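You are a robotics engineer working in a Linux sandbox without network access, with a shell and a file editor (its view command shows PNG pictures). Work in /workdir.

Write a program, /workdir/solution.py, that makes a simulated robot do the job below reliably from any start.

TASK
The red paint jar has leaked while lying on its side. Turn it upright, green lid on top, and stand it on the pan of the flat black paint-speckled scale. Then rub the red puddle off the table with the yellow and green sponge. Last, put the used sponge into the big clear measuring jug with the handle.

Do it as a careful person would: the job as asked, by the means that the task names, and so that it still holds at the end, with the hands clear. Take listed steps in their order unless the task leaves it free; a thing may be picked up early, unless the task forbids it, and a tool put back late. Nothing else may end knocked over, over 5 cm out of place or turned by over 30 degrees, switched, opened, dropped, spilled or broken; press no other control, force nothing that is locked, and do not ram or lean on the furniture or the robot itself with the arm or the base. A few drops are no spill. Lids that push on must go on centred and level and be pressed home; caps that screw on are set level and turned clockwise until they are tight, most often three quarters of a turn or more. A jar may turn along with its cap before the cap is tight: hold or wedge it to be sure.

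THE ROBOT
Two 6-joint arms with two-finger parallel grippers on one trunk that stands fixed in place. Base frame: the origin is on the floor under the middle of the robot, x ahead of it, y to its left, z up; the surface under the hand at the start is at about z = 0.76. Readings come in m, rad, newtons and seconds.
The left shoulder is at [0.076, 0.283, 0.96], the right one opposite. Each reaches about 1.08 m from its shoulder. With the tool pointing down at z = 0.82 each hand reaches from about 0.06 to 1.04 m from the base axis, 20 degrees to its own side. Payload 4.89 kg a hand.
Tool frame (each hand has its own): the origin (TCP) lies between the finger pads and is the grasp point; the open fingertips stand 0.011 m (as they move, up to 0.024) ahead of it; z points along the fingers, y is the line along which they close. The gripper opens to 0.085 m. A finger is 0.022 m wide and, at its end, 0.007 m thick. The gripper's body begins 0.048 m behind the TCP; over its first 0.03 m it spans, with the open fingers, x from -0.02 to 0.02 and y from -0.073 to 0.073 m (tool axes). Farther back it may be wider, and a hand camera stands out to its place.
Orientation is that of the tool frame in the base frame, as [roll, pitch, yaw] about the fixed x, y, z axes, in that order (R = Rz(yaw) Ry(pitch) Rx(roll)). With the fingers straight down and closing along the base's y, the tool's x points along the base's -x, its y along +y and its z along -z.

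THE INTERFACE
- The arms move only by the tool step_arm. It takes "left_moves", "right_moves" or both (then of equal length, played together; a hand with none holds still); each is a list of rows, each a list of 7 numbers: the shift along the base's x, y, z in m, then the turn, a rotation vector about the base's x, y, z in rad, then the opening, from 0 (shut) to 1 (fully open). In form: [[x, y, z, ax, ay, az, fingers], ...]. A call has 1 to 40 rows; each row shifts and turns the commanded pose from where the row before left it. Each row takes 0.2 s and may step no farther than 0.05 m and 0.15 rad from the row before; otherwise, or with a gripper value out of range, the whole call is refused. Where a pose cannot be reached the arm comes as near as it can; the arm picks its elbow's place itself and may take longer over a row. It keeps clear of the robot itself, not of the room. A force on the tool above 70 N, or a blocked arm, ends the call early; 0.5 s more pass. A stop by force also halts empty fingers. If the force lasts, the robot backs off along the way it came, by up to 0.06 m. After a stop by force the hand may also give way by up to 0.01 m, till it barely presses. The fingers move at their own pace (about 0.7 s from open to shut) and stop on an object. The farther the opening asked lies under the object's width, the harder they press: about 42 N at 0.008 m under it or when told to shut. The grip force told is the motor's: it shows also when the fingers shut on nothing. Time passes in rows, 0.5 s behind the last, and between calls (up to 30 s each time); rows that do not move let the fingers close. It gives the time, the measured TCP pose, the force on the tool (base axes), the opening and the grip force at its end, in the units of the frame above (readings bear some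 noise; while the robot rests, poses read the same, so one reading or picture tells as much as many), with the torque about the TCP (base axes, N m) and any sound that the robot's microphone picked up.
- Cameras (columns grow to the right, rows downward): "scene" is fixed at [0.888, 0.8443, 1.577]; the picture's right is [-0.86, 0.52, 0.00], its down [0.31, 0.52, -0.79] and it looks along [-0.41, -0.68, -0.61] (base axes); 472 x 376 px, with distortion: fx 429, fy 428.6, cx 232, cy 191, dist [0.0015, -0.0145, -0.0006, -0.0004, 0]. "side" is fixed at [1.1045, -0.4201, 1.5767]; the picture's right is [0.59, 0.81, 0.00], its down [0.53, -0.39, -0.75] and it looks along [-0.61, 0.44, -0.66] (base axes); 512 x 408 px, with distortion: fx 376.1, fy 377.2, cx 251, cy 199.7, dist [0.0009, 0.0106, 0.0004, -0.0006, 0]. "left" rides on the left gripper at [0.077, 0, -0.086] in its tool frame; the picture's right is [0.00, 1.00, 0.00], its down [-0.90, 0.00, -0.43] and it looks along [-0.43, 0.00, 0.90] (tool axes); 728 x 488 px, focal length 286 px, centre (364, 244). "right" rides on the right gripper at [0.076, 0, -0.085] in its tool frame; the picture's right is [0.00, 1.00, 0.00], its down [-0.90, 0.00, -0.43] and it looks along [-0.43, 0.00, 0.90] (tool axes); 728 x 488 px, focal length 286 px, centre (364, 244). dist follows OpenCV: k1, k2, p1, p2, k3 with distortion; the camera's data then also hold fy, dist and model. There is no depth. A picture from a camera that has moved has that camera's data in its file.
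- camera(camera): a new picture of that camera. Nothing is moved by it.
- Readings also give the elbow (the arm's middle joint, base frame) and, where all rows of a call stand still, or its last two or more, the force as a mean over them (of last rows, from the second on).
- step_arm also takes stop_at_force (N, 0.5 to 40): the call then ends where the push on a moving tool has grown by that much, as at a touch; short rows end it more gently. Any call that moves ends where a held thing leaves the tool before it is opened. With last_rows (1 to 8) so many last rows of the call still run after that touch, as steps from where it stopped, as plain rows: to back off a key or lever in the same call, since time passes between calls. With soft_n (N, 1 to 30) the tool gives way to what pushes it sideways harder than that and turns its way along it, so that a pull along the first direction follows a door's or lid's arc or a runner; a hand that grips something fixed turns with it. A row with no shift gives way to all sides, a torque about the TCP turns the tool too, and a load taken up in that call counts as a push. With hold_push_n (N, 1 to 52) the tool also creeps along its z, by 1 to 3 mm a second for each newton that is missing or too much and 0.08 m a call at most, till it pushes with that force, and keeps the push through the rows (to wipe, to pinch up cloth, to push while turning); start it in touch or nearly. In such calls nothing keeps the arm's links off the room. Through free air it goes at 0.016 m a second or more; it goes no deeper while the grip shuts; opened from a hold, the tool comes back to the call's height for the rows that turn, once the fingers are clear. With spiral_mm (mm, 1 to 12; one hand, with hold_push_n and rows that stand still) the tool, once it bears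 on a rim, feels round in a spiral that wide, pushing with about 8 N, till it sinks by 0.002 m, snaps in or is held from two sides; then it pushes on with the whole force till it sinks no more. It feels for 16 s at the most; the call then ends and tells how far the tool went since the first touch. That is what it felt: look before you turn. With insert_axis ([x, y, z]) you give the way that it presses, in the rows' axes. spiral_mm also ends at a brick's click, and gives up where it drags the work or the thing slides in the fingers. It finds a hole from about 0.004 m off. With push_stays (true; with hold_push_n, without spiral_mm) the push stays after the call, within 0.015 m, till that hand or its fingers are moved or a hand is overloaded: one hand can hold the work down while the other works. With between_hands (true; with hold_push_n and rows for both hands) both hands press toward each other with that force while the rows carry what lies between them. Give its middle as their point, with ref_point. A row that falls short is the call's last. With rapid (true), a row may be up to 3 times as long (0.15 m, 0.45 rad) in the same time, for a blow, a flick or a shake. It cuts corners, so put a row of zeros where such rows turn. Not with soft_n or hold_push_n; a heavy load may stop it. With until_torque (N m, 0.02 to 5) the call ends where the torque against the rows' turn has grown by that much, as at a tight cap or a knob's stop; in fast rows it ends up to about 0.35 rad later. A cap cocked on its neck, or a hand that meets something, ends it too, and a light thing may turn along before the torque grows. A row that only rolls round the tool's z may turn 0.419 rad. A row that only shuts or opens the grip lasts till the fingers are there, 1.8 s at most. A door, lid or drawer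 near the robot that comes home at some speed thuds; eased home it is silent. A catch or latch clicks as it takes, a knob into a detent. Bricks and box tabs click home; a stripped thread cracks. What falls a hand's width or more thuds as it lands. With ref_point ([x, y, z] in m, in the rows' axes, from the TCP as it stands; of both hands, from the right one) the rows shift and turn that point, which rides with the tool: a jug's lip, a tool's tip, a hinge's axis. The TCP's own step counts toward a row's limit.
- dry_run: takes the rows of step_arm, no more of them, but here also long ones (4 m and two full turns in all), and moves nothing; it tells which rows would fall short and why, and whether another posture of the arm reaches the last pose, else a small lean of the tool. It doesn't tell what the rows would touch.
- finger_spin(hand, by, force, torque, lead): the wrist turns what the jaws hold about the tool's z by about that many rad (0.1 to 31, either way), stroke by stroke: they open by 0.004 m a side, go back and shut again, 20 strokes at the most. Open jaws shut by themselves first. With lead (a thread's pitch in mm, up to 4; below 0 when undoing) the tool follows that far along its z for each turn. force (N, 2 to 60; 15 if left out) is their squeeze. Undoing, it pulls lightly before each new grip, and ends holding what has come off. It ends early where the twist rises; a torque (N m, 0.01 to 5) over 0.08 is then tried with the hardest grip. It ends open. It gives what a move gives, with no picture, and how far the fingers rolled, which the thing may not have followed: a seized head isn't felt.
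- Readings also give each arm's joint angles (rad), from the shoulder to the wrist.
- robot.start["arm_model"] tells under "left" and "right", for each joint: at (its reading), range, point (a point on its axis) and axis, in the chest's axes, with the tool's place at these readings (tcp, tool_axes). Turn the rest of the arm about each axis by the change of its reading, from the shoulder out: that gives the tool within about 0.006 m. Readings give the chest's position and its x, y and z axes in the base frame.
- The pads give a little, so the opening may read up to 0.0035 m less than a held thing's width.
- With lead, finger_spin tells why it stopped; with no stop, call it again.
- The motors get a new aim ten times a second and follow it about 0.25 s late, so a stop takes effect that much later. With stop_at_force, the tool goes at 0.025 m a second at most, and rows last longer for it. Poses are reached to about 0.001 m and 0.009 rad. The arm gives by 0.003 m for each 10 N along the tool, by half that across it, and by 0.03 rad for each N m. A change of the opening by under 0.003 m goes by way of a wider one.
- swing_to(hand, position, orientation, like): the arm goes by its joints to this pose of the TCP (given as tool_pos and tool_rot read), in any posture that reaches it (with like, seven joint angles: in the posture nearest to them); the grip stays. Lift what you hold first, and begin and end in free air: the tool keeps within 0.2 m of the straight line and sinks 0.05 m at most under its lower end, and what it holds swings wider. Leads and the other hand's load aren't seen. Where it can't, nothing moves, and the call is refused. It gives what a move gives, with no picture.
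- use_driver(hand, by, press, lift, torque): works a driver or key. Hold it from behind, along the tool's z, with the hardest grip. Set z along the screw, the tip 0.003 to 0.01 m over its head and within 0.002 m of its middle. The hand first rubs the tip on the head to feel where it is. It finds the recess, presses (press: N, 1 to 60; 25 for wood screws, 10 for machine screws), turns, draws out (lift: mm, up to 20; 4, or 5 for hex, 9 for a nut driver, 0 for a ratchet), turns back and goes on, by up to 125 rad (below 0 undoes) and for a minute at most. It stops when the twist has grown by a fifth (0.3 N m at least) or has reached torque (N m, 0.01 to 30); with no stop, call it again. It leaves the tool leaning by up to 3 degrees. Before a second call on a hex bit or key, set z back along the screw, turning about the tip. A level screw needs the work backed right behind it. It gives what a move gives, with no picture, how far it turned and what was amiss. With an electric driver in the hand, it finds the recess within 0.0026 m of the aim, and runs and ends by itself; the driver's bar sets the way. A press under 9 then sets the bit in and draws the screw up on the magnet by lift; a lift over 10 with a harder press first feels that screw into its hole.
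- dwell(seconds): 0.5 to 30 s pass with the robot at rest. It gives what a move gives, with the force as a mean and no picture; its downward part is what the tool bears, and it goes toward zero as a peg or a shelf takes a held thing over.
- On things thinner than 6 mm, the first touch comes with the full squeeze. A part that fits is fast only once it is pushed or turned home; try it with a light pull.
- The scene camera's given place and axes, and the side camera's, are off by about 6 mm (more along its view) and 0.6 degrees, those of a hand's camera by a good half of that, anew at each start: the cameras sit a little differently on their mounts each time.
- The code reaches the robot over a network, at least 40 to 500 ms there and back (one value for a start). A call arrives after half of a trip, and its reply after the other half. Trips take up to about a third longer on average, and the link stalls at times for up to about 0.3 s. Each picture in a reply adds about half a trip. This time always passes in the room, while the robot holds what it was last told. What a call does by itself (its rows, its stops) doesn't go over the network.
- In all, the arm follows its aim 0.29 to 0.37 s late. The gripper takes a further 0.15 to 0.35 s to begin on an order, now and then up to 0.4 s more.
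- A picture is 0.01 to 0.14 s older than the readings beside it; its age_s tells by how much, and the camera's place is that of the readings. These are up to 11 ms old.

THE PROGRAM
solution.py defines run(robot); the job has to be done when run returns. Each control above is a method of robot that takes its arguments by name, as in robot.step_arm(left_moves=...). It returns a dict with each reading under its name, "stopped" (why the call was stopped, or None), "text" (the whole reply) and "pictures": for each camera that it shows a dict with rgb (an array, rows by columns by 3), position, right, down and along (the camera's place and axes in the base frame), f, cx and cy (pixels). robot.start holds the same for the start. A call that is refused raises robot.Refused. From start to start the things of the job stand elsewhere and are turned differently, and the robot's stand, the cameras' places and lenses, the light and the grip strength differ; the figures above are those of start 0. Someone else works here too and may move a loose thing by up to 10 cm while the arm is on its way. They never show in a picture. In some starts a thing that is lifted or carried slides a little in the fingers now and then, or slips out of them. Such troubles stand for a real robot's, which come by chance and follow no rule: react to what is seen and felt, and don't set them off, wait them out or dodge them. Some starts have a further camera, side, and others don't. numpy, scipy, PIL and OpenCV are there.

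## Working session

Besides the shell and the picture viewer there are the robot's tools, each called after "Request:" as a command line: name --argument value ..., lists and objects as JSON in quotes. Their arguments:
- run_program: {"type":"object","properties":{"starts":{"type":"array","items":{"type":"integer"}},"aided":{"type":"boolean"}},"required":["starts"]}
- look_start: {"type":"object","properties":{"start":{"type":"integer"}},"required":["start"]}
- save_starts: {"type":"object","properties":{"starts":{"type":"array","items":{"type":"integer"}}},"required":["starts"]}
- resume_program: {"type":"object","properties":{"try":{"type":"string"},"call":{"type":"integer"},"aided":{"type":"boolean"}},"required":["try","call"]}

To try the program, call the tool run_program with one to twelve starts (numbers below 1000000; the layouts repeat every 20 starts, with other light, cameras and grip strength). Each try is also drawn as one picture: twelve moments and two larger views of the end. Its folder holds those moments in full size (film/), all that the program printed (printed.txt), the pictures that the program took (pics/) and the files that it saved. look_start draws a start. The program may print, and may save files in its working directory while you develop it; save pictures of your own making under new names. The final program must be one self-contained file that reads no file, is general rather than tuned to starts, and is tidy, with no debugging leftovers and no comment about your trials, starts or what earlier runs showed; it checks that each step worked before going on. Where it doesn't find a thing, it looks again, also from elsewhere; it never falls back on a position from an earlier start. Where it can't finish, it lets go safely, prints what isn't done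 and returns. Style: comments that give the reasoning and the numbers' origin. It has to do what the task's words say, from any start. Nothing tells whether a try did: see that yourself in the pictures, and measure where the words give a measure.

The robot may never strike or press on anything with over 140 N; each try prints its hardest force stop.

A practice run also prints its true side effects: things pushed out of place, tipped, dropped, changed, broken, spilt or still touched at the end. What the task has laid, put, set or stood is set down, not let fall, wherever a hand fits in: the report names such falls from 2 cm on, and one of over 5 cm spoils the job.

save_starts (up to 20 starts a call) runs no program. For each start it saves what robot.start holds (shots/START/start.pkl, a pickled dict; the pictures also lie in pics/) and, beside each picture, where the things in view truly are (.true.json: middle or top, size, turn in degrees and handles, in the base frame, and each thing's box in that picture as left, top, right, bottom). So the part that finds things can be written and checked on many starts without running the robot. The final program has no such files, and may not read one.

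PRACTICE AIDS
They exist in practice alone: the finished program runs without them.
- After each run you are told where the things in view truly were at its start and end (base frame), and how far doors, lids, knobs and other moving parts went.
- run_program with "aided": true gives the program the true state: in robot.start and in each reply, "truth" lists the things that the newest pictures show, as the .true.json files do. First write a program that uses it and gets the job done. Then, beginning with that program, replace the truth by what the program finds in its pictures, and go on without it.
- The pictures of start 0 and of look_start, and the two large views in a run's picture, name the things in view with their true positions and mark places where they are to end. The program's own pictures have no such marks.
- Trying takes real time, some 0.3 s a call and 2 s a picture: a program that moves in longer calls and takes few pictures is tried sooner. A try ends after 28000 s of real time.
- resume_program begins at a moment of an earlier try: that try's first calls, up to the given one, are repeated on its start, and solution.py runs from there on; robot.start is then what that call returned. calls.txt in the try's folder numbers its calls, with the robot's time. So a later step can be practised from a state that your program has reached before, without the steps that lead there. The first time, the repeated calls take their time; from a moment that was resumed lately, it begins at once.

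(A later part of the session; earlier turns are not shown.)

Request:
run_program --starts '[5012,5013,5014,5015,5016,5017,5018,5019,5000,5001,5002,5003]' --aided true

```text
start 5012: the program ran to its end; ended at 383 s after 205 calls; force stops 0; side effects: none; picture: runs/027_start5012/film.png
truly, at the start (base frame, m): red paint jar middle [0.863, -0.089, 0.796], turned 90.0 degrees; paint scale pan top [0.618, 0.1, 0.778], turned -90.0 degrees; sponge middle [0.615, -0.139, 0.776]; measuring jug middle [0.62, 0.342, 0.832], turned -24.0 degrees; narrow flat brush middle [0.746, 0.548, 0.865], turned -40.0 degrees; wide flat brush middle [0.755, 0.597, 0.865], turned -160.0 degrees; detail brush middle [0.794, 0.565, 0.865], turned 80.0 degrees; paint scale middle [0.6, 0.1, 0.769], turned -90.0 degrees
truly, at the end (base frame, m): red paint jar middle [0.618, 0.098, 0.841], turned 20.0 degrees; paint scale pan top [0.618, 0.1, 0.778], turned -90.0 degrees; sponge middle [0.613, 0.347, 0.811]; measuring jug middle [0.62, 0.342, 0.832], turned -24.0 degrees; narrow flat brush middle [0.746, 0.548, 0.865], turned -40.0 degrees; wide flat brush middle [0.755, 0.597, 0.865], turned -160.0 degrees; paint jar lid middle [0.618, 0.098, 0.896], turned 20.0 degrees; detail brush middle [0.794, 0.565, 0.865], turned 80.0 degrees
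truly, parts that move: paint scale tare button slides from 0 (shut) to 2 (open) mm: -0 at the start, -0 to -0 on the way, -0 at the end; lemon tube lid turns from 0 (shut) to 150 (open) degrees: -0 at the start, -0 to -0 on the way, -0 at the end; ochre tube lid turns from 0 (shut) to 150 (open) degrees: -0 at the start, -0 to -0 on the way, -0 at the end; magenta tube lid turns from 0 (shut) to 150 (open) degrees: 0 at the start, 0 to 0 on the way, 0 at the end; clamp lamp key slides from 0 (shut) to 2 (open) mm: -0 at the start, -0 to -0 on the way, -0 at the end
DROP J 2 0.5
Trying again: the right hand lost what it held.
Done: the jar stands on the scale, the puddle is gone and the sponge is in the jug.

start 5013: the program ran to its end; ended at 427 s after 246 calls; force stops 0; side effects: none; picture: runs/027_start5013/film.png
truly, at the start (base frame, m): red paint jar middle [0.863, -0.039, 0.796], turned 90.0 degrees; paint scale pan top [0.618, 0.15, 0.778], turned -90.0 degrees; sponge middle [0.5, -0.038, 0.776]; measuring jug middle [0.572, 0.421, 0.832], turned 124.0 degrees; narrow flat brush middle [0.746, 0.598, 0.865], turned -40.0 degrees; wide flat brush middle [0.755, 0.647, 0.865], turned -160.0 degrees; detail brush middle [0.794, 0.615, 0.865], turned 80.0 degrees; paint scale middle [0.6, 0.15, 0.769], turned -90.0 degrees
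truly, at the end (base frame, m): red paint jar middle [0.618, 0.148, 0.841], turned 20.0 degrees; paint scale pan top [0.618, 0.15, 0.778], turned -90.0 degrees; sponge middle [0.581, 0.409, 0.811]; measuring jug middle [0.572, 0.421, 0.832], turned 124.0 degrees; paint jar lid middle [0.618, 0.148, 0.896], turned 20.0 degrees; narrow flat brush middle [0.746, 0.598, 0.865], turned -40.0 degrees; wide flat brush middle [0.755, 0.647, 0.865], turned -160.0 degrees; detail brush middle [0.794, 0.615, 0.865], turned 80.0 degrees
truly, parts that move: paint scale tare button slides from 0 (shut) to 2 (open) mm: -0 at the start, -0 to -0 on the way, -0 at the end; lemon tube lid turns from 0 (shut) to 150 (open) degrees: -0 at the start, -0 to -0 on the way, -0 at the end; ochre tube lid turns from 0 (shut) to 150 (open) degrees: -0 at the start, -0 to -0 on the way, -0 at the end; clamp lamp key slides from 0 (shut) to 2 (open) mm: -0 at the start, -0 to -0 on the way, -0 at the end
DROP J 2 1.0
Trying again: the right hand lost what it held.
Done: the jar stands on the scale, the puddle is gone and the sponge is in the jug.

start 5014: the program ran to its end; ended at 400 s after 219 calls; force stops 0; side effects: none; picture: runs/027_start5014/film.png
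truly, at the start (base frame, m): red paint jar middle [0.863, -0.139, 0.796], turned 90.0 degrees; paint scale pan top [0.618, 0.05, 0.778], turned -90.0 degrees; sponge middle [0.609, -0.137, 0.776]; measuring jug middle [0.54, 0.324, 0.832], turned -3.0 degrees; paint scale middle [0.6, 0.05, 0.769], turned -90.0 degrees; paint scale tare button middle [0.514, -0.005, 0.779], slid to -0.0 (shut 0.0, open 0.002); paint jar lid middle [0.81, 0.015, 0.796], turned 90.0 degrees
truly, at the end (base frame, m): red paint jar middle [0.614, 0.058, 0.841], turned 16.0 degrees; paint scale pan top [0.618, 0.05, 0.778], turned -90.0 degrees; sponge middle [0.524, 0.325, 0.811]; measuring jug middle [0.54, 0.324, 0.832], turned -3.0 degrees; narrow flat brush middle [0.746, 0.498, 0.865], turned -40.0 degrees; wide flat brush middle [0.755, 0.547, 0.865], turned -160.0 degrees; detail brush middle [0.794, 0.515, 0.865], turned 80.0 degrees; brush pot middle [0.765, 0.52, 0.807], turned 90.0 degrees; paint jar lid middle [0.614, 0.058, 0.896], turned 16.0 degrees
truly, parts that move: paint scale tare button slides from 0 (shut) to 2 (open) mm: -0 at the start, -0 to -0 on the way, -0 at the end; magenta tube lid turns from 0 (shut) to 150 (open) degrees: 0 at the start, 0 to 0 on the way, 0 at the end; ochre tube lid turns from 0 (shut) to 150 (open) degrees: -0 at the start, -0 to -0 on the way, -0 at the end; lemon tube lid turns from 0 (shut) to 150 (open) degrees: -0 at the start, -0 to -0 on the way, -0 at the end; clamp lamp key slides from 0 (shut) to 2 (open) mm: -0 at the start, -0 to -0 on the way, -0 at the end
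DROP J 3 0.5
Trying again: the right hand lost what it held.
Done: the jar stands on the scale, the puddle is gone and the sponge is in the jug.

start 5015: the program ran to its end; ended at 508 s after 355 calls; force stops 0; side effects: none; picture: runs/027_start5015/film.png
truly, at the start (base frame, m): red paint jar middle [0.863, -0.089, 0.796], turned 90.0 degrees; paint scale pan top [0.618, 0.1, 0.778], turned -90.0 degrees; sponge middle [0.519, -0.142, 0.776]; measuring jug middle [0.542, 0.516, 0.832], turned 169.0 degrees; paint scale tare button middle [0.514, 0.045, 0.779], slid to -0.0 (shut 0.0, open 0.002)
truly, at the end (base frame, m): red paint jar middle [0.618, 0.1, 0.841], turned 20.0 degrees; paint scale pan top [0.618, 0.1, 0.778], turned -90.0 degrees; sponge middle [0.559, 0.511, 0.811]; measuring jug middle [0.542, 0.516, 0.832], turned 169.0 degrees; narrow flat brush middle [0.746, 0.548, 0.865], turned -40.0 degrees; wide flat brush middle [0.755, 0.597, 0.865], turned -160.0 degrees; paint jar lid middle [0.618, 0.1, 0.896], turned 20.0 degrees; detail brush middle [0.794, 0.565, 0.865], turned 80.0 degrees
truly, parts that move: paint scale tare button slides from 0 (shut) to 2 (open) mm: -0 at the start, -0 to -0 on the way, -0 at the end; lemon tube lid turns from 0 (shut) to 150 (open) degrees: -0 at the start, -0 to -0 on the way, -0 at the end; ochre tube lid turns from 0 (shut) to 150 (open) degrees: -0 at the start, -0 to -0 on the way, -0 at the end; magenta tube lid turns from 0 (shut) to 150 (open) degrees: 0 at the start, 0 to 0 on the way, 0 at the end; pouring medium pump slides from 0 (shut) to 13 (open) mm: -0 at the start, -0 to -0 on the way, -0 at the end; clamp lamp key slides from 0 (shut) to 2 (open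) mm: -0 at the start, -0 to -0 on the way, -0 at the end
DROP J 3 1.0
Trying again: the right hand lost what it held.
Done: the jar stands on the scale, the puddle is gone and the sponge is in the jug.

start 5016: the program ran to its end; ended at 412 s after 234 calls; force stops 3, the hardest at 88 N; side effects: none; picture: runs/027_start5016/film.png
truly, at the start (base frame, m): red paint jar middle [0.813, -0.089, 0.796], turned 90.0 degrees; paint scale pan top [0.568, 0.1, 0.778], turned -90.0 degrees; sponge middle [0.524, -0.08, 0.776]; measuring jug middle [0.436, 0.406, 0.832], turned 65.0 degrees; paint scale middle [0.55, 0.1, 0.769], turned -90.0 degrees
truly, at the end (base frame, m): red paint jar middle [0.566, 0.097, 0.841], turned 19.0 degrees; paint scale pan top [0.568, 0.1, 0.778], turned -90.0 degrees; sponge middle [0.434, 0.39, 0.811]; measuring jug middle [0.436, 0.406, 0.832], turned 65.0 degrees; narrow flat brush middle [0.696, 0.548, 0.865], turned -40.0 degrees; wide flat brush middle [0.705, 0.597, 0.865], turned -160.0 degrees; detail brush middle [0.744, 0.565, 0.865], turned 80.0 degrees; paint jar lid middle [0.566, 0.097, 0.896], turned 19.0 degrees; brush pot middle [0.715, 0.57, 0.807], turned 90.0 degrees
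truly, parts that move: lemon tube lid turns from 0 (shut) to 150 (open) degrees: -0 at the start, -0 to -0 on the way, -0 at the end; ochre tube lid turns from 0 (shut) to 150 (open) degrees: -0 at the start, -0 to -0 on the way, -0 at the end; paint scale tare button slides from 0 (shut) to 2 (open) mm: -0 at the start, -0 to -0 on the way, -0 at the end; magenta tube lid turns from 0 (shut) to 150 (open) degrees: 0 at the start, 0 to 0 on the way, 0 at the end; clamp lamp key slides from 0 (shut) to 2 (open) mm: -0 at the start, -0 to -0 on the way, -0 at the end
DROP J 4 0.5
Trying again: the right arm was stopped: stopped in row 3 (right hand): the force on the tool passed its limit at 74 N (the readings are from after the stop); the commanded pose is now the measured one.
While letting go: the right arm was stopped: stopped in row 2 (right hand): the force on the tool passed its limit at 88 N (the readings are from after the stop); the commanded pose is now the measured one.
While letting go: the right arm was stopped: stopped in row 2 (right hand): the force on the tool passed its limit at 80 N (the readings are from after the stop); the commanded pose is now the measured one.
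Done: the jar stands on the scale, the puddle is gone and the sponge is in the jug.

start 5017: the program ran to its end; ended at 509 s after 264 calls; force stops 0; side effects: none; picture: runs/027_start5017/film.png
truly, at the start (base frame, m): red paint jar middle [0.813, -0.089, 0.796], turned 90.0 degrees; paint scale pan top [0.568, 0.1, 0.778], turned -90.0 degrees; sponge middle [0.432, -0.327, 0.776]; measuring jug middle [0.462, 0.487, 0.832], turned 162.0 degrees
truly, at the end (base frame, m): red paint jar middle [0.564, 0.116, 0.841], turned 20.0 degrees; paint scale pan top [0.566, 0.117, 0.778], turned -83.0 degrees; sponge middle [0.478, 0.482, 0.811]; measuring jug middle [0.462, 0.487, 0.832], turned 162.0 degrees; narrow flat brush middle [0.696, 0.548, 0.865], turned -40.0 degrees; wide flat brush middle [0.705, 0.597, 0.865], turned -160.0 degrees; paint jar lid middle [0.564, 0.116, 0.896], turned 20.0 degrees; detail brush middle [0.744, 0.565, 0.865], turned 80.0 degrees; brush pot middle [0.715, 0.57, 0.807], turned 90.0 degrees
truly, parts that move: lemon tube lid turns from 0 (shut) to 150 (open) degrees: -0 at the start, -0 to -0 on the way, -0 at the end; ochre tube lid turns from 0 (shut) to 150 (open) degrees: -0 at the start, -0 to -0 on the way, -0 at the end; paint scale tare button slides from 0 (shut) to 2 (open) mm: -0 at the start, -0 to -0 on the way, -0 at the end; magenta tube lid turns from 0 (shut) to 150 (open) degrees: 0 at the start, 0 to 0 on the way, 0 at the end; clamp lamp key slides from 0 (shut) to 2 (open) mm: -0 at the start, -0 to -0 on the way, -0 at the end
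DROP J 4 1.0
Done: the jar stands on the scale, the puddle is gone and the sponge is in the jug.

start 5018: the program ran to its end; ended at 536 s after 304 calls; force stops 0; side effects: scale was pushed out of place; picture: runs/027_start5018/film.png
truly, at the start (base frame, m): red paint jar middle [0.813, -0.139, 0.796], turned 90.0 degrees; paint scale pan top [0.568, 0.05, 0.778], turned -90.0 degrees; sponge middle [0.422, -0.238, 0.776]; measuring jug middle [0.513, 0.486, 0.832], turned 136.0 degrees; paint scale middle [0.55, 0.05, 0.769], turned -90.0 degrees; paint scale tare button middle [0.464, -0.005, 0.779], slid to -0.0 (shut 0.0, open 0.002); paint jar lid middle [0.76, 0.015, 0.796], turned 90.0 degrees; narrow flat brush middle [0.696, 0.498, 0.865], turned -40.0 degrees; lemon paint tube middle [0.801, 0.111, 0.773], turned -91.0 degrees; ochre paint tube middle [0.816, 0.183, 0.773], turned -92.0 degrees; magenta paint tube middle [0.802, 0.265, 0.777], turned -92.0 degrees; paint jar lid middle [0.757, -0.139, 0.796], turned 90.0 degrees; paint jar lid middle [0.759, -0.061, 0.796], turned 90.0 degrees; yellow paint jar middle [0.815, 0.015, 0.796], turned 90.0 degrees
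truly, at the end (base frame, m): red paint jar middle [0.54, 0.162, 0.841], turned 20.0 degrees; paint scale pan top [0.541, 0.158, 0.778], turned -75.0 degrees; sponge middle [0.527, 0.475, 0.811]; measuring jug middle [0.513, 0.486, 0.832], turned 136.0 degrees; narrow flat brush middle [0.696, 0.498, 0.865], turned -40.0 degrees; paint jar lid middle [0.54, 0.162, 0.896], turned 20.0 degrees; wide flat brush middle [0.705, 0.547, 0.865], turned -160.0 degrees; detail brush middle [0.744, 0.515, 0.865], turned 80.0 degrees; brush pot middle [0.715, 0.52, 0.807], turned 90.0 degrees
truly, parts that move: paint scale tare button slides from 0 (shut) to 2 (open) mm: -0 at the start, -0 to -0 on the way, -0 at the end; magenta tube lid turns from 0 (shut) to 150 (open) degrees: 0 at the start, 0 to 0 on the way, 0 at the end; ochre tube lid turns from 0 (shut) to 150 (open) degrees: -0 at the start, -0 to -0 on the way, -0 at the end; lemon tube lid turns from 0 (shut) to 150 (open) degrees: -0 at the start, -0 to -0 on the way, -0 at the end; clamp lamp key slides from 0 (shut) to 2 (open) mm: -0 at the start, -0 to -0 on the way, -0 at the end
DROP J 6 0.5
Done: the jar stands on the scale, the puddle is gone and the sponge is in the jug.

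start 5019: the program ran to its end; ended at 300 s after 219 calls; force stops 0; side effects: none; picture: runs/027_start5019/film.png
truly, at the start (base frame, m): red paint jar middle [0.863, -0.088, 0.796], turned 90.0 degrees; paint scale pan top [0.618, 0.1, 0.778], turned -90.0 degrees; sponge middle [0.47, -0.22, 0.776]; measuring jug middle [0.571, 0.32, 0.832], turned -45.0 degrees; paint scale middle [0.6, 0.1, 0.769], turned -90.0 degrees; paint scale tare button middle [0.514, 0.045, 0.779], slid to -0.0 (shut 0.0, open 0.002)
truly, at the end (base frame, m): red paint jar middle [0.62, 0.091, 0.841], turned 20.0 degrees; paint scale pan top [0.618, 0.1, 0.778], turned -90.0 degrees; sponge middle [0.565, 0.329, 0.811]; measuring jug middle [0.571, 0.32, 0.832], turned -45.0 degrees; narrow flat brush middle [0.746, 0.548, 0.865], turned -40.0 degrees; wide flat brush middle [0.755, 0.598, 0.865], turned -160.0 degrees; paint jar lid middle [0.62, 0.091, 0.896], turned 20.0 degrees; detail brush middle [0.794, 0.565, 0.865], turned 80.0 degrees
truly, parts that move: paint scale tare button slides from 0 (shut) to 2 (open) mm: -0 at the start, -0 to -0 on the way, -0 at the end; lemon tube lid turns from 0 (shut) to 150 (open) degrees: -0 at the start, -0 to -0 on the way, -0 at the end; ochre tube lid turns from 0 (shut) to 150 (open) degrees: -0 at the start, -0 to -0 on the way, -0 at the end; magenta tube lid turns from 0 (shut) to 150 (open) degrees: 0 at the start, 0 to 0 on the way, 0 at the end; clamp lamp key slides from 0 (shut) to 2 (open) mm: -0 at the start, -0 to -0 on the way, -0 at the end
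DROP J 6 0.72
Done: the jar stands on the scale, the puddle is gone and the sponge is in the jug.

start 5000: the program ran to its end; ended at 362 s after 203 calls; force stops 0; side effects: none; picture: runs/027_start5000/film.png
truly, at the start (base frame, m): red paint jar middle [0.813, -0.089, 0.796], turned 90.0 degrees; paint scale pan top [0.568, 0.1, 0.778], turned -90.0 degrees; sponge middle [0.522, -0.084, 0.776]; measuring jug middle [0.524, 0.498, 0.832], turned -166.0 degrees; paint jar lid middle [0.757, -0.089, 0.796], turned 90.0 degrees; paint scale tare button middle [0.464, 0.045, 0.779], slid to -0.0 (shut 0.0, open 0.002); paint jar lid middle [0.759, -0.011, 0.796], turned 90.0 degrees; paint scale middle [0.55, 0.1, 0.769], turned -90.0 degrees
truly, at the end (base frame, m): red paint jar middle [0.567, 0.099, 0.841], turned 20.0 degrees; paint scale pan top [0.568, 0.1, 0.778], turned -90.0 degrees; sponge middle [0.542, 0.499, 0.811]; measuring jug middle [0.524, 0.498, 0.832], turned -166.0 degrees; narrow flat brush middle [0.696, 0.548, 0.865], turned -40.0 degrees; wide flat brush middle [0.705, 0.597, 0.865], turned -160.0 degrees; detail brush middle [0.744, 0.565, 0.865], turned 80.0 degrees; paint jar lid middle [0.567, 0.099, 0.896], turned 20.0 degrees; brush pot middle [0.715, 0.57, 0.807], turned 90.0 degrees
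truly, parts that move: paint scale tare button slides from 0 (shut) to 2 (open) mm: -0 at the start, -0 to -0 on the way, -0 at the end; lemon tube lid turns from 0 (shut) to 150 (open) degrees: -0 at the start, -0 to -0 on the way, -0 at the end; ochre tube lid turns from 0 (shut) to 150 (open) degrees: -0 at the start, -0 to -0 on the way, -0 at the end; magenta tube lid turns from 0 (shut) to 150 (open) degrees: 0 at the start, 0 to 0 on the way, 0 at the end; clamp lamp key slides from 0 (shut) to 2 (open) mm: -0 at the start, -0 to -0 on the way, -0 at the end
DROP R 6 1.0
Trying again: the right hand lost what it held.
Done: the jar stands on the scale, the puddle is gone and the sponge is in the jug.

start 5001: the program ran to its end; ended at 367 s after 219 calls; force stops 0; side effects: none; picture: runs/027_start5001/film.png
truly, at the start (base frame, m): red paint jar middle [0.863, -0.089, 0.796], turned 90.0 degrees; paint scale pan top [0.618, 0.1, 0.778], turned -90.0 degrees; sponge middle [0.523, -0.152, 0.776]; measuring jug middle [0.615, 0.383, 0.832], turned -14.0 degrees; paint scale middle [0.6, 0.1, 0.769], turned -90.0 degrees; paint scale tare button middle [0.514, 0.045, 0.779], slid to -0.0 (shut 0.0, open 0.002); paint jar lid middle [0.81, 0.065, 0.796], turned 90.0 degrees
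truly, at the end (base frame, m): red paint jar middle [0.617, 0.098, 0.841], turned 20.0 degrees; paint scale pan top [0.618, 0.1, 0.778], turned -90.0 degrees; sponge middle [0.6, 0.385, 0.811]; measuring jug middle [0.615, 0.383, 0.832], turned -14.0 degrees; narrow flat brush middle [0.746, 0.548, 0.865], turned -40.0 degrees; wide flat brush middle [0.755, 0.597, 0.865], turned -160.0 degrees; paint jar lid middle [0.617, 0.098, 0.896], turned 20.0 degrees; detail brush middle [0.794, 0.565, 0.865], turned 80.0 degrees
truly, parts that move: paint scale tare button slides from 0 (shut) to 2 (open) mm: -0 at the start, -0 to -0 on the way, -0 at the end; lemon tube lid turns from 0 (shut) to 150 (open) degrees: -0 at the start, -0 to -0 on the way, -0 at the end; ochre tube lid turns from 0 (shut) to 150 (open) degrees: -0 at the start, -0 to -0 on the way, -0 at the end; magenta tube lid turns from 0 (shut) to 150 (open) degrees: 0 at the start, 0 to 0 on the way, 0 at the end; clamp lamp key slides from 0 (shut) to 2 (open) mm: -0 at the start, -0 to -0 on the way, -0 at the end
DROP L 1 0.5
Trying again: the left hand lost what it held.
Done: the jar stands on the scale, the puddle is gone and the sponge is in the jug.

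start 5002: the program ran to its end; ended at 494 s after 337 calls; force stops 0; side effects: none; picture: runs/027_start5002/film.png
truly, at the start (base frame, m): red paint jar middle [0.863, -0.139, 0.796], turned 90.0 degrees; paint scale pan top [0.618, 0.05, 0.778], turned -90.0 degrees; sponge middle [0.498, -0.169, 0.776]; measuring jug middle [0.509, 0.233, 0.832], turned -172.0 degrees; paint scale middle [0.6, 0.05, 0.769], turned -90.0 degrees; paint scale tare button middle [0.514, -0.005, 0.779], slid to -0.0 (shut 0.0, open 0.002); paint jar lid middle [0.81, 0.015, 0.796], turned 90.0 degrees; paint jar lid middle [0.809, -0.061, 0.796], turned 90.0 degrees
truly, at the end (base frame, m): red paint jar middle [0.628, 0.051, 0.841], turned 21.0 degrees; paint scale pan top [0.618, 0.05, 0.778], turned -90.0 degrees; sponge middle [0.519, 0.234, 0.811]; measuring jug middle [0.509, 0.233, 0.832], turned -172.0 degrees; narrow flat brush middle [0.746, 0.498, 0.865], turned -40.0 degrees; wide flat brush middle [0.755, 0.547, 0.865], turned -160.0 degrees; detail brush middle [0.794, 0.515, 0.865], turned 80.0 degrees; brush pot middle [0.765, 0.52, 0.807], turned 90.0 degrees
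truly, parts that move: paint scale tare button slides from 0 (shut) to 2 (open) mm: -0 at the start, -0 to -0 on the way, -0 at the end; magenta tube lid turns from 0 (shut) to 150 (open) degrees: 0 at the start, 0 to 0 on the way, 0 at the end; ochre tube lid turns from 0 (shut) to 150 (open) degrees: -0 at the start, -0 to -0 on the way, -0 at the end; lemon tube lid turns from 0 (shut) to 150 (open) degrees: -0 at the start, -0 to -0 on the way, -0 at the end; clamp lamp key slides from 0 (shut) to 2 (open) mm: -0 at the start, -0 to -0 on the way, -0 at the end
DROP L 2 0.4
Trying again: the left hand lost what it held.
Trying again: the hand met something on its way down to the sponge.
Trying again: the hand met something on its way down to the sponge.
Trying again: the hand met something on its way down to the sponge.
Trying again: the hand met something on its way down to the sponge.
Done: the jar stands on the scale, the puddle is gone and the sponge is in the jug.

start 5003: the program ran to its end; ended at 501 s after 357 calls; force stops 0; side effects: jug tipped; jug was pushed out of place; picture: runs/027_start5003/film.png
truly, at the start (base frame, m): red paint jar middle [0.913, -0.089, 0.796], turned 90.0 degrees; paint scale pan top [0.668, 0.1, 0.778], turned -90.0 degrees; sponge middle [0.543, -0.079, 0.776]; measuring jug middle [0.55, 0.405, 0.832], turned -174.0 degrees
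truly, at the end (base frame, m): red paint jar middle [0.666, 0.098, 0.841], turned 20.0 degrees; paint scale pan top [0.668, 0.1, 0.778], turned -90.0 degrees; sponge middle [0.66, -0.165, 0.807]; measuring jug middle [0.513, 1.028, 0.048], turned -123.0 degrees; paint scale tare button middle [0.564, 0.045, 0.779], slid to -0.0 (shut 0.0, open 0.002); paint jar lid middle [0.666, 0.098, 0.896], turned 20.0 degrees; paint jar lid middle [0.859, -0.011, 0.796], turned 90.0 degrees; paint scale middle [0.65, 0.1, 0.769], turned -90.0 degrees; paint jar lid middle [0.86, 0.065, 0.796], turned 90.0 degrees; blue paint jar middle [0.914, -0.011, 0.796], turned 90.0 degrees; yellow paint jar middle [0.915, 0.065, 0.796], turned 90.0 degrees; lamp adapter middle [0.824, -0.492, 0.782], turned 90.0 degrees; lemon paint tube middle [0.901, 0.161, 0.773], turned -91.0 degrees
truly, parts that move: paint scale tare button slides from 0 (shut) to 2 (open) mm: -0 at the start, -0 to -0 on the way, -0 at the end; lemon tube lid turns from 0 (shut) to 150 (open) degrees: -0 at the start, -0 to -0 on the way, -0 at the end; ochre tube lid turns from 0 (shut) to 150 (open) degrees: -0 at the start, -0 to -0 on the way, -0 at the end; magenta tube lid turns from 0 (shut) to 150 (open) degrees: 0 at the start, 0 to 0 on the way, 0 at the end; clamp lamp key slides from 0 (shut) to 2 (open) mm: -0 at the start, -0 to -0 on the way, -0 at the end
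DROP L 2 0.8
Trying again: the left hand lost what it held.
Not done: put the sponge into the jug, see that the jar still stands, withdraw (the jug is nowhere to be seen).
```

```bash
cd /workdir; for s in 5016 5018; do echo == $s; grep -B3 -A34 DROP runs/027_start$s/trace.txt | cut -c1-150; done
```

```text
== 5016
 74 124.7     r 9 [ 0.75  -0.134  0.877] F [-0.6 -0.  -5.2] w 0.0737 20.7   
 75 128.1     r 12 [ 0.676 -0.154  0.878] F [-0.2  0.2 -4.9] w 0.0737 21.2   
 76 130.3     r 6 [ 0.676 -0.156  0.872] F [-0.2  0.6 -5.2] w 0.0737 20.5   
 76 130.3 DROP J 4 0.5
 77 132.9     r 6 [ 0.676 -0.156  0.872] F [-0.2 -0.2 -0.8] w 0.0853 0.1   
 78 135.1     r 6 [ 0.678 -0.159  0.879] F [-7.3  6.8 35.3] w 0.0648 17.3   
 79 136.5     r 3 [ 0.677 -0.157  0.878] F [-10.6  15.4  64. ] w 0.0656 15.9  stopped in row 3 (right hand): the force on the tool passed its limit at
 79 136.5 SETBACK the right arm was stopped: stopped in row 3 (right hand): the force on the tool passed its limit at 74 N (the readings are from afte
 79 136.5 > recover
 79 136.5 > let_go
 79 136.5 > lay_jar
 80 138.0     r 3 [ 0.678 -0.157  0.878] F [-3.6  7.4 33. ] w 0.0661 14.8   
 81 139.6     r 3 [ 0.678 -0.157  0.876] F [-7.2 15.  63.9] w 0.0676 13.8   
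 82 140.8     r 3 [ 0.679 -0.158  0.876] F [-1.2 -0.9  2. ] w 0.0686 13.0  stopped in row 2 (right hand): the force on the tool passed its limit at 88
 82 140.8 SETBACK the right arm was stopped: stopped in row 2 (right hand): the force on the tool passed its limit at 88 N (the readings are from afte
 82 140.8 > let_go
 82 140.8 > lay_jar
 83 142.4     r 3 [ 0.679 -0.158  0.877] F [ 1.4  4.1 27.8] w 0.0679 11.3   
 84 144.0     r 3 [ 0.679 -0.158  0.876] F [ 3.5  8.6 57.4] w 0.0689 12.4   
 85 145.2     r 3 [ 0.679 -0.159  0.874] F [-3.4  0.   3.9] w 0.0707 11.0  stopped in row 2 (right hand): the force on the tool passed its limit at 80
 85 145.2 SETBACK the right arm was stopped: stopped in row 2 (right hand): the force on the tool passed its limit at 80 N (the readings are from afte
 85 145.2 > let_go
 85 145.2 > lay_jar
 85 145.2 > put_jar_down
 86 146.6     r 40 [ 0.68  -0.159  0.876] F [-1.   1.6  2.5] w 0.0688 10.6 {'stop_at_force': 3} stopped in row 3 (right hand): the force on the tool c
 87 148.4     r 4 [ 0.68  -0.159  0.877] F [-2.2  1.   6. ] w 0.0681 9.8   
 88 151.0     r 4 [ 0.68  -0.159  0.877] F [0.  0.  0.4] w 0.0853 0.2   
 89 153.9     r 10 [ 0.705 -0.236  0.961] F [-0.4 -0.2  0.2] w 0.0853 0.0   
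 89 153.9 > stand_jar
 89 153.9 > locate
 91 158.0     r 14 [ 0.708 -0.209  1.012] F [ 0.5 -0.2  0. ] w 0.0853 0.1   
 92 158.0 TRUTH red paint jar [0.691, -0.191, 0.823] 19.0 0
 93 158.0   look v019r 2 white 0.02
 95 161.5     r 6 [ 0.704 -0.086  1.007] F [-0.   0.6  0.3] w 0.0853 0.0   
 96 161.5   look v020r 1 white 0.00
 96 161.5 = find jar upright [ 0.691 -0.191  0.823] x113 z-180 q0.82
 96 161.5 > locate
 98 165.9     r 11 [ 0.498 -0.321  1.145] F [-0.6 -0.4  0.2] w 0.0853 0.0   
== 5018
 70 124.6 = find_held [0.006 0.    0.013]
 71 129.2     r 3 [ 0.673 -0.209  0.868] F [-0.2  0.2 -5. ] w 0.0738 19.3   
 72 132.0     r 9 [ 0.623 -0.086  0.868] F [-0.1  0.8 -5.4] w 0.0738 20.1   
 72 132.0 DROP J 6 0.5
 73 134.6     r 6 [ 0.623 -0.086  0.868] F [-0.   0.1 -1.1] w 0.0851 0.0   
 74 137.5     r 9 [0.574 0.031 0.875] F [ 2.6 -8.2 13.5] w 0.0675 19.2   
 75 137.5 TRUTH red paint jar [0.586, -0.002, 0.831] 6.0 20
 75 137.5 TRUTH paint scale [0.54, 0.098, 0.769] -80.0 0
 75 137.5   look v016l 1 white 0.00
 76 137.5   look v017r 1 white 0.03
 76 137.5 = find scale flat [0.542 0.096 0.778] x9 z-180 q0.64
 77 141.1     r 5 [0.566 0.086 0.875] F [ 2.1 -9.6 31.2] w 0.0675 19.3   
 78 141.1 TRUTH red paint jar [0.578, 0.05, 0.831] 6.0 21
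 78 141.1 TRUTH paint scale [0.526, 0.146, 0.769] -76.0 0
 78 141.1   look v018l 1 white 0.00
 79 141.1   look v019r 1 white 0.01
 79 141.1 = find scale flat [0.528 0.145 0.778] x12 z-180 q0.60
 80 144.7     r 5 [0.549 0.139 0.869] F [ 0.5  0.4 30.6] w 0.0673 17.4   
 81 144.7 TRUTH red paint jar [0.57, 0.074, 0.829] 8.0 46
 81 144.7 TRUTH paint scale [0.523, 0.154, 0.769] -75.0 0
 81 144.7   look v020l 1 white 0.00
 82 144.7   look v021r 1 white 0.00
 82 144.7 = find scale flat [0.525 0.151 0.778] x15 z-180 q0.33
 82 144.7 > put_jar_down
 83 147.7     r 34 [0.549 0.14  0.869] F [-1.1 -0.5  2.2] w 0.0679 14.8 {'stop_at_force': 3} stopped in row 2 (right hand): the force on the tool chan
 84 149.5     r 4 [0.548 0.139 0.869] F [-0.7 -0.2  2.9] w 0.0679 13.8   
 85 151.8     r 4 [0.548 0.14  0.87 ] F [-0.3  1.   3.6] w 0.0852 0.2   
 86 154.8     r 10 [0.578 0.06  0.953] F [-0.  -0.3 -0. ] w 0.0852 0.1   
 86 154.8 > stand_jar
 86 154.8 > locate
 88 157.8     l 8 [0.499 0.42  1.141] F [-0.7  0.4  0.2] w 0.0853 0.1   
 90 159.8     r 3 [0.578 0.06  0.966] F [-0.1  0.2  0.2] w 0.0852 0.1   
 91 163.6     r 14 [0.575 0.093 1.01 ] F [ 0.1 -0.1  0.2] w 0.0852 0.1   
 92 163.6 TRUTH red paint jar [0.592, 0.063, 0.81] 15.0 75
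 92 163.6   look v022r 1 white 0.00
 94 166.5     r 5 [0.574 0.211 1.009] F [-0.   0.6  0.3] w 0.0852 0.0   
 95 166.5   look v023r 1 white 0.05
 95 166.5 = find jar lying [0.594 0.059 0.796] x-78 z-78 q0.60
```

```bash
cd /workdir; for s in 5003; do echo == $s; grep -B3 -A110 DROP runs/027_start$s/trace.txt | cut -c1-130; done
```

```text
== 5003
138 259.3 > lower_into_jug
139 262.2     l 10 [ 0.655 -0.117  1.03 ] F [-0.3  0.8  0.3] w 0.023 6.7   
141 265.8     l 13 [0.58  0.3   1.028] F [-0.6  0.8 -0.2] w 0.023 6.1   
141 265.8 DROP L 2 0.8
142 268.7     l 6 [0.58  0.3   1.028] F [-0.1  0.2  0. ] w 0.0852 0.0   {'heard': 'thud'}
143 270.5     l 5 [0.569 0.403 1.032] F [-0.1  0.8 -0. ] w 0.0209 0.0   
143 270.5 SETBACK the left hand lost what it held
143 270.5 > recover
143 270.5 > let_go
144 272.8     l 4 [0.569 0.403 1.032] F [-0.   0.   0.2] w 0.0339 0.1   
145 274.6     l 5 [0.568 0.404 1.07 ] F [-0.1  0.2  0.1] w 0.0339 0.1   
146 277.2     l 4 [0.568 0.404 1.07 ] F [ 0.2  0.1 -0. ] w 0.0853 0.0   
147 278.9     r 4 [ 0.656 -0.235  0.925] F [-0.1  0.2 -0.1] w 0.0851 0.0   
148 280.7     r 5 [ 0.654 -0.262  0.953] F [-0.4 -0.2  0.2] w 0.0851 0.0   
149 282.2     r 3 [ 0.655 -0.263  0.966] F [-0.2  0.   0.1] w 0.0851 0.0   
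150 283.8     r 4 [ 0.655 -0.263  0.966] F [ 0.2  0.1 -0.2] w 0.0851 0.1   
150 283.8 > stow_sponge
150 283.8 > sponge_in_jug
150 283.8 > locate
152 285.7     l 4 [0.592 0.345 1.07 ] F [ 0.2 -0.5 -0. ] w 0.0853 0.0   
153 285.7 TRUTH sponge [0.576, 0.298, 0.807] None None
153 285.7   look v030l 1 white 0.00
155 288.0     l 5 [0.597 0.466 1.071] F [-0.3  0.8 -0.1] w 0.0853 0.1   
156 288.0   look v031l 1 white 0.00
156 288.0 = find_jug upright [0.565 0.405 0.905] x0 z-180 q0.56
156 288.0 = find jug upright [0.565 0.405 0.905] x0 z-180 q0.56
158 290.6     l 5 [0.626 0.405 1.02 ] F [ 0.5 -0.4 -0.4] w 0.0853 0.1   
159 290.6   look v032l 1 white 0.00
159 290.6 = sponge_shows 0.0
159 290.6 > locate
161 295.4     r 17 [ 0.57  -0.14   1.009] F [-0.1 -0.   0.1] w 0.0851 0.1   
162 295.4   look v033r 1 white 0.03
164 298.0     r 6 [ 0.572 -0.018  1.009] F [-0.2  0.8  0.4] w 0.0851 0.1   
165 298.0   look v034r 1 white 0.00
165 298.0 = find sponge None
167 301.8     r 11 [ 0.502 -0.321  1.14 ] F [-0.3 -1.1  0.5] w 0.0851 0.0   
169 305.5     l 13 [ 0.57  -0.018  1.07 ] F [ 0.1 -0.7  0.5] w 0.0853 0.0   
170 305.5   look v035l 1 white 0.00
172 308.1     l 6 [ 0.574 -0.134  1.069] F [ 0.2 -0.6 -0.1] w 0.0853 0.0   
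173 308.1   look v036l 1 white 0.00
173 308.1 = find sponge None
175 312.9     l 17 [0.496 0.416 1.141] F [-0.4  0.7  0.3] w 0.0853 0.1   
177 315.8     r 9 [ 0.548 -0.11   1.01 ] F [ 0.3  0.8 -0.4] w 0.0851 0.1   
178 315.8   look v037r 1 white 0.01
180 318.3     r 6 [0.55  0.01  1.011] F [-0.3  0.7  0.4] w 0.0851 0.1   
181 318.3   look v038r 1 white 0.00
181 318.3 = find sponge None
183 321.4     r 8 [ 0.547 -0.22   1.01 ] F [-0.4 -0.8 -0.3] w 0.0851 0.0   
184 321.4   look v039r 1 white 0.01
186 324.0     r 6 [ 0.554 -0.339  1.011] F [-0.1 -0.8  0.1] w 0.0851 0.1   
187 324.0   look v040r 1 white 0.02
187 324.0 = find sponge None
189 327.6     r 11 [ 0.787 -0.108  1.006] F [0.6 0.7 0.4] w 0.0851 0.1   
190 327.6   look v041r 1 white 0.01
192 330.0     r 5 [0.791 0.01  1.012] F [0.4 0.4 0.8] w 0.0851 0.1   
193 330.0   look v042r 1 white 0.00
193 330.0 = find sponge None
195 333.7     r 9 [0.551 0.117 1.01 ] F [-0.8  0.3 -0.2] w 0.0851 0.0   
196 333.7   look v043r 1 white 0.00
198 336.2     r 6 [0.549 0.24  1.012] F [-0.3  0.4  0.3] w 0.0851 0.2   
199 336.2   look v044r 1 white 0.00
199 336.2 = find sponge on its end [0.577 0.299 0.805] x-97 z83 q0.82
201 340.2     l 10 [0.401 0.703 1.141] F [-0.3  1.  -0.1] w 0.0853 0.0   
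202 340.2    dry {'right hand would fall short': 'row 1 (row 1: joint 3 at its end (1 is at the shoulder); short by 0.011 m and 0.
204 342.4     r 5 [0.523 0.238 1.069] F [ 0.1 -0.3  0.2] w 0.0851 0.1   
205 342.4   look v045r 1 white 0.00
206 342.4    dry {'right hand would fall short': 'row 1 (row 1: joint 3 at its end (1 is at the shoulder); short by 0.082 m and 0.
207 342.4    dry {'right hand would fall short': 'row 1 (row 1: joint 3 at its end (1 is at the shoulder); short by 0.023 m and 0.
209 345.4     r 6 [0.43  0.365 1.072] F [-0.   0.7  0.4] w 0.0851 0.0   
210 345.4   look v046r 1 white 0.00
210 345.4 = find sponge on its end [0.577 0.298 0.805] x-97 z83 q0.80
210 345.4 > take_sponge
212 351.3     r 20 [ 0.496 -0.323  1.135] F [-0.4 -0.6 -0. ] w 0.0851 0.0   
214 355.2     l 14 [0.577 0.295 0.966] F [ 0.5 -0.7 -0.2] w 0.0853 0.2   
215 356.8     l 4 [0.578 0.299 0.904] F [ 2.2 -1.8 21.1] w 0.0836 0.1   
216 358.2     l 3 [0.578 0.297 0.895] F [ 2.9 -5.8 22.6] w 0.0797 0.0   
217 358.2 TRUTH measuring jug [0.548, 0.389, 0.84] -175.0 12
217 358.2   look v047l 1 white 0.00
217 358.2 = confirm sponge on its end [0.578 0.297 0.805] x-98 z82 q0.76
218 360.3     l 4 [0.575 0.298 0.861] F [ 0.2 -0.   0. ] w 0.085 0.0   
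219 361.7     l 3 [0.579 0.296 0.873] F [-0.3 -0.1  0.2] w 0.085 0.0   {'heard': 'thud'}
220 364.4     l 9 [0.578 0.297 0.849] F [ 0.3 -0.2  0.1] w 0.085 0.1 {'stop_at_force': 4}  
221 367.3     l 4 [0.578 0.297 0.849] F [0.1 0.1 0.3] w 0.0224 6.8   
222 369.3     l 6 [0.578 0.297 0.878] F [0.1 0.  0.2] w 0.0224 6.8   
222 369.3 > lower_into_jug
223 372.1     l 10 [0.579 0.297 1.029] F [-0.3  0.3  0.2] w 0.0224 6.9   
225 374.2     l 5 [0.565 0.404 1.032] F [-0.1  0.5 -0.2] w 0.0224 7.1   
226 375.6     l 3 [0.565 0.405 1.02 ] F [ 0.   0.1 -0.4] w 0.0224 6.3   
227 375.6 TRUTH sponge [0.564, 0.405, 0.978] None None
227 375.6 TRUTH measuring jug [0.513, 1.028, 0.048] -123.0 86
227 375.6   look v048l 1 white 0.00
227 375.6 = find_jug None
227 375.6 > locate
229 377.7     l 3 [0.564 0.405 1.03 ] F [-0.1  0.2 -0.2] w 0.0224 7.1   
230 379.3     l 4 [0.597 0.348 1.069] F [ 0.5 -0.7  0.3] w 0.0224 6.8   
231 379.3 TRUTH sponge [0.596, 0.349, 1.027] None None
231 379.3   look v049l 1 white 0.00
233 381.7     l 5 [0.591 0.459 1.069] F [ 0.   0.9 -0.4] w 0.0224 6.5   
234 381.7 TRUTH sponge [0.59, 0.459, 1.026] None None
234 381.7   look v050l 1 white 0.00
234 381.7 = find_jug None
234 381.7 = find jug None
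236 383.8     l 3 [0.595 0.466 1.07 ] F [ 0.4  0.1 -0.2] w 0.0224 7.1   
237 383.8 TRUTH sponge [0.593, 0.467, 1.028] None None
237 383.8   look v051l 1 white 0.00
239 386.4     l 6 [0.596 0.344 1.072] F [-0.  -0.8 -0.2] w 0.0224 6.7   
240 386.4 TRUTH sponge [0.594, 0.345, 1.029] None None
240 386.4   look v052l 1 white 0.00
240 386.4 = find_jug None
240 386.4 = find jug None
242 388.8     l 4 [0.551 0.362 1.069] F [-0.4  0.5 -0.4] w 0.0224 7.0   
243 388.8 TRUTH sponge [0.549, 0.362, 1.027] None None
243 388.8   look v053l 1 white 0.00
245 391.1     l 5 [0.552 0.48  1.072] F [-0.2  1.  -0.2] w 0.0224 6.4   
```

```bash
cd /workdir; grep -A260 DROP runs/027_start5002/trace.txt | grep -v "look v\|find sponge None\|> recover\|> let_go\|> locate" | awk '/take_sponge/{c=9} c>0{print;c--;next} /TRUTH|find sponge|SETBACK|tip_over|hand_over/' | cut -c1-140 | head -70; echo; grep -A200 DROP runs/027_start5017/trace.txt | grep -v "look v\|> recover\|> let_go\|> locate" | awk '/wipe_puddle/{exit} 1' | cut -c1-130 | grep -v " [lr] [0-9]* \[.* w 0.08" | head -60
```

```text
139 257.9 SETBACK the left hand lost what it held
149 272.2 TRUTH sponge [0.57, -0.012, 0.825] None None
161 283.3 = find sponge on its end [ 0.569 -0.011  0.823] x-93 z87 q0.85
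169 290.4 = find sponge on its end [ 0.569 -0.012  0.823] x-93 z87 q0.70
169 290.4 > take_sponge
171 294.6     r 13 [ 0.502 -0.321  1.141] F [-0.3 -0.8  0.3] w 0.0852 0.0   
173 298.3     l 14 [ 0.569 -0.009  0.965] F [ 0.4 -0.7 -0.2] w 0.0846 0.1   
174 299.9     l 4 [ 0.569 -0.013  0.912] F [ 0.3 -0.3 -0.7] w 0.0846 0.0   
175 299.9 = confirm sponge on its end [ 0.576 -0.011  0.823] x-98 z82 q0.49
176 301.7     l 4 [ 0.576 -0.012  0.893] F [-0.6 -0.5  0.2] w 0.0846 0.0   
177 302.9     l 9 [ 0.576 -0.011  0.891] F [ 0.4 -0.4 -0.4] w 0.0846 0.0 {'stop_at_force': 4} stopped in row 3 (left hand): the force on the
177 302.9 SETBACK the hand met something on its way down to the sponge
178 304.4     l 4 [ 0.575 -0.012  0.892] F [ 0.1 -0.1  0. ] w 0.0846 0.0   
184 312.0 TRUTH red paint jar [0.626, 0.05, 0.841] 21.0 0
198 324.3 = find sponge on its end [ 0.569 -0.012  0.823] x-93 z87 q0.72
198 324.3 > take_sponge
200 328.4     r 13 [ 0.495 -0.32   1.139] F [-0.5 -1.   0.2] w 0.0852 0.1   
202 332.2     l 14 [ 0.569 -0.012  0.968] F [ 0.6 -0.5  0. ] w 0.0846 0.2   
203 333.8     l 4 [ 0.569 -0.014  0.913] F [ 0.1 -0.3 -0.6] w 0.0846 0.2   
204 333.8 = confirm sponge on its end [ 0.576 -0.011  0.823] x-96 z84 q0.49
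205 335.6     l 4 [ 0.577 -0.009  0.892] F [ 0.3 -0.1 -0.2] w 0.0846 0.2   
206 337.3     l 9 [ 0.577 -0.01   0.88 ] F [-0.4  0.2  0.2] w 0.0846 0.0 {'stop_at_force': 4} stopped in row 5 (left hand): the force on the
206 337.3 SETBACK the hand met something on its way down to the sponge
207 338.9     l 4 [ 0.577 -0.01   0.881] F [ 0.  -0.1  0.2] w 0.0846 0.1   
228 359.0 = find sponge on its end [ 0.57  -0.012  0.823] x-93 z87 q0.72
228 359.0 > take_sponge
230 363.3     r 13 [ 0.5   -0.32   1.138] F [-0.6 -0.9  0.3] w 0.0852 0.1   
232 367.0     l 14 [ 0.569 -0.011  0.965] F [ 0.3 -1.1 -0.2] w 0.0846 0.1   
233 368.6     l 4 [ 0.569 -0.012  0.913] F [ 0.4  0.  -0.6] w 0.0846 0.1   
234 368.6 = confirm sponge on its end [ 0.576 -0.011  0.823] x-95 z85 q0.49
235 370.4     l 4 [ 0.575 -0.012  0.893] F [0.2 0.1 0.1] w 0.0846 0.1   
236 372.6     l 9 [ 0.577 -0.014  0.873] F [0.6 0.3 0.8] w 0.0851 1.3 {'stop_at_force': 4} stopped in row 8 (left hand): the force on the to
236 372.6 SETBACK the hand met something on its way down to the sponge
237 374.2     l 4 [ 0.577 -0.014  0.873] F [0.  0.4 0.9] w 0.0851 0.1   
258 394.0 = find sponge on its end [ 0.569 -0.012  0.823] x-93 z87 q0.71
258 394.0 > take_sponge
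260 398.2     r 13 [ 0.503 -0.318  1.138] F [-0.1 -0.7 -0.1] w 0.0852 0.1   
262 401.9     l 14 [ 0.567 -0.013  0.964] F [ 0.4 -0.5  0.1] w 0.0849 0.1   
263 403.5     l 4 [ 0.573 -0.01   0.914] F [ 0.2  0.  -0.2] w 0.0849 0.0   
264 403.5 = confirm sponge on its end [ 0.576 -0.011  0.823] x-99 z81 q0.49
265 405.3     l 4 [ 0.575 -0.011  0.891] F [ 0.4 -0.  -0.2] w 0.0849 0.0   
266 407.1     l 9 [ 0.576 -0.012  0.878] F [-0.4 -0.4 -0.5] w 0.0849 0.0 {'stop_at_force': 4} stopped in row 6 (left hand): the force on the
266 407.1 SETBACK the hand met something on its way down to the sponge
267 408.7     l 4 [ 0.576 -0.012  0.878] F [-1.1 -0.2 -0.2] w 0.0849 0.1   
288 429.0 = find sponge on its end [ 0.569 -0.012  0.823] x-92 z88 q0.72
288 429.0 > take_sponge
290 433.2     r 13 [ 0.504 -0.32   1.139] F [-0.4 -0.7  0.2] w 0.0852 0.1   
292 436.9     l 14 [ 0.573 -0.008  0.968] F [ 0.4 -0.7 -0.1] w 0.0849 0.1   
293 438.5     l 4 [ 0.568 -0.014  0.914] F [ 0.  -0.3 -0.3] w 0.0849 0.1   
294 438.5 = confirm sponge on its end [ 0.576 -0.011  0.823] x-95 z85 q0.48
295 440.4     l 4 [ 0.575 -0.011  0.889] F [ 0.4 -0.1 -0. ] w 0.0849 0.0   
296 442.8     l 8 [ 0.575 -0.011  0.866] F [-1.2  0.1  1.3] w 0.0852 0.5 {'stop_at_force': 4}  
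297 445.1     l 4 [ 0.575 -0.011  0.866] F [-0.2 -0.1  0.4] w 0.0216 6.8   
298 447.1     l 6 [ 0.574 -0.011  0.895] F [0.1 0.2 0.2] w 0.0216 6.9   
303 453.8 TRUTH sponge [0.519, 0.236, 0.979] None None
308 464.6 TRUTH sponge [0.519, 0.234, 0.811] None None

 72 132.7 DROP J 4 1.0
 74 137.7     r 3 [ 0.673 -0.16   0.865] F [-0.5  0.6  0.4] w 0.073 23.8   
 74 137.7 > put_on_pan
 75 137.7 TRUTH red paint jar [0.667, -0.145, 0.823] 26.0 0
 76 137.7 = find_held [ 0.008 -0.     0.011]
 77 140.5     r 3 [ 0.673 -0.16   0.865] F [-0.1 -0.1  0.1] w 0.073 24.0   
 78 144.7     r 16 [0.571 0.085 0.865] F [ 0.4 -0.4 -3.2] w 0.073 22.5   
 79 144.7 TRUTH red paint jar [0.576, 0.069, 0.835] 20.0 66
 79 144.7 TRUTH paint scale [0.548, 0.115, 0.769] -83.0 0
 80 144.7 = find scale flat [0.546 0.112 0.778] x6 z-180 q0.45
 81 147.9     r 3 [0.568 0.101 0.866] F [ 0.4  0.3 -3.6] w 0.073 23.0   
 82 147.9 TRUTH red paint jar [0.574, 0.086, 0.835] 20.0 66
 83 147.9 = find scale flat [0.548 0.11  0.778] x6 z-180 q0.36
 83 147.9 > put_jar_down
 84 151.0     r 32 [0.568 0.101 0.865] F [-0.1  0.1 -4.3] w 0.073 22.8 {'stop_at_force': 3} stopped in row 2 (right hand): the for
 85 152.8     r 4 [0.568 0.101 0.865] F [-0.2 -0.  -4. ] w 0.073 23.1   
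 86 154.7     r 4 [0.568 0.102 0.865] F [-0.5  0.5 -1.3] w 0.073 23.0   
 88 160.4 > stand_jar
 94 169.2 TRUTH red paint jar [0.573, 0.09, 0.814] 18.0 90
 97 172.4 = find jar lying [0.571 0.09  0.815] x-72 z-72 q0.67
105 184.4 = find scale flat [0.548 0.112 0.778] x6 z-180 q0.46
105 184.4 > watch_pan
107 188.6 > turn_lying_jar
111 194.8 = confirm jar lying [0.572 0.09  0.815] x-72 z-72 q0.74
115 205.6     r 4 [0.573 0.09  0.819] F [ 0.  -0.1  0.2] w 0.0734 23.4   
115 205.6 > lift_jar
116 207.7     r 5 [0.573 0.09  0.839] F [-0.4  0.2 -4.9] w 0.0734 23.6   
117 209.3     r 3 [0.572 0.089 0.841] F [ 0.  0. -5.] w 0.0734 23.7   
118 214.5     r 21 [ 0.709 -0.148  0.841] F [ 0.1 -0.1 -5.1] w 0.0734 23.3   
119 217.2     r 8 [ 0.709 -0.148  0.84 ] F [-0.1  0.1 -5. ] w 0.0734 24.1   
120 219.8     r 8 [ 0.709 -0.148  0.841] F [-0.1  0.  -5.2] w 0.0732 23.6   
120 219.8 > put_jar_down
121 224.9     r 29 [ 0.709 -0.148  0.806] F [-0.4 -0.3 -5.3] w 0.0732 23.7 {'stop_at_force': 3} stopped in row 21 (right hand): th
122 226.7     r 4 [ 0.709 -0.148  0.806] F [ 0.  -0.1 -3. ] w 0.0732 23.6   
123 228.6     r 4 [ 0.709 -0.148  0.806] F [ 0.2 -0.4 -3. ] w 0.0732 24.0   
124 230.4     r 4 [ 0.709 -0.148  0.806] F [-1.  -0.2 -1.1] w 0.0732 23.4   
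126 236.9 > stand_jar
130 241.2 TRUTH red paint jar [0.709, -0.15, 0.796] 90.0 90
133 244.3 = find jar lying [ 0.708 -0.15   0.796] x-0 z-0 q0.66
141 254.3 = find scale flat [0.546 0.114 0.778] x9 z-180 q0.83
141 254.3 > watch_pan
143 258.7 > take_lying_jar
147 264.2 = confirm jar lying [ 0.707 -0.151  0.796] x-1 z-1 q0.61
147 264.2 = crowded_side None
150 273.4     r 4 [ 0.706 -0.15   0.809] F [0.2 0.2 0. ] w 0.0737 23.4   
150 273.4 > right_the_jar
150 273.4 > lift_jar
151 275.5     r 5 [ 0.706 -0.15   0.829] F [-0.  -0.3 -5.2] w 0.0737 23.4   
152 278.4     r 9 [ 0.697 -0.149  0.877] F [-0.7  0.1 -5. ] w 0.0737 23.6   
153 282.0     r 13 [ 0.671 -0.157  0.877] F [ 0.  -0.2 -5.2] w 0.0737 23.8   
154 284.9     r 9 [ 0.673 -0.16   0.864] F [-0.2  0.2 -4.5] w 0.0737 23.3   
154 284.9 > put_on_pan
155 284.9 TRUTH red paint jar [0.669, -0.148, 0.861] 20.0 1
155 284.9 = find_held [0.005 0.    0.013]
156 287.1     r 3 [ 0.673 -0.16   0.868] F [-0.1  0.1 -5.1] w 0.0737 23.6   
157 291.6     r 17 [0.568 0.104 0.868] F [-0.1  0.3 -5. ] w 0.0737 24.0   
158 291.6 TRUTH red paint jar [0.563, 0.116, 0.858] 20.0 0
159 291.6 = find scale flat [0.546 0.113 0.778] x6 z-180 q0.41
159 291.6 > put_jar_down
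160 296.4     r 33 [0.568 0.105 0.851] F [ 0.4 -0.1 -3.3] w 0.0737 23.7 {'stop_at_force': 3} stopped in row 11 (right hand): the f
```

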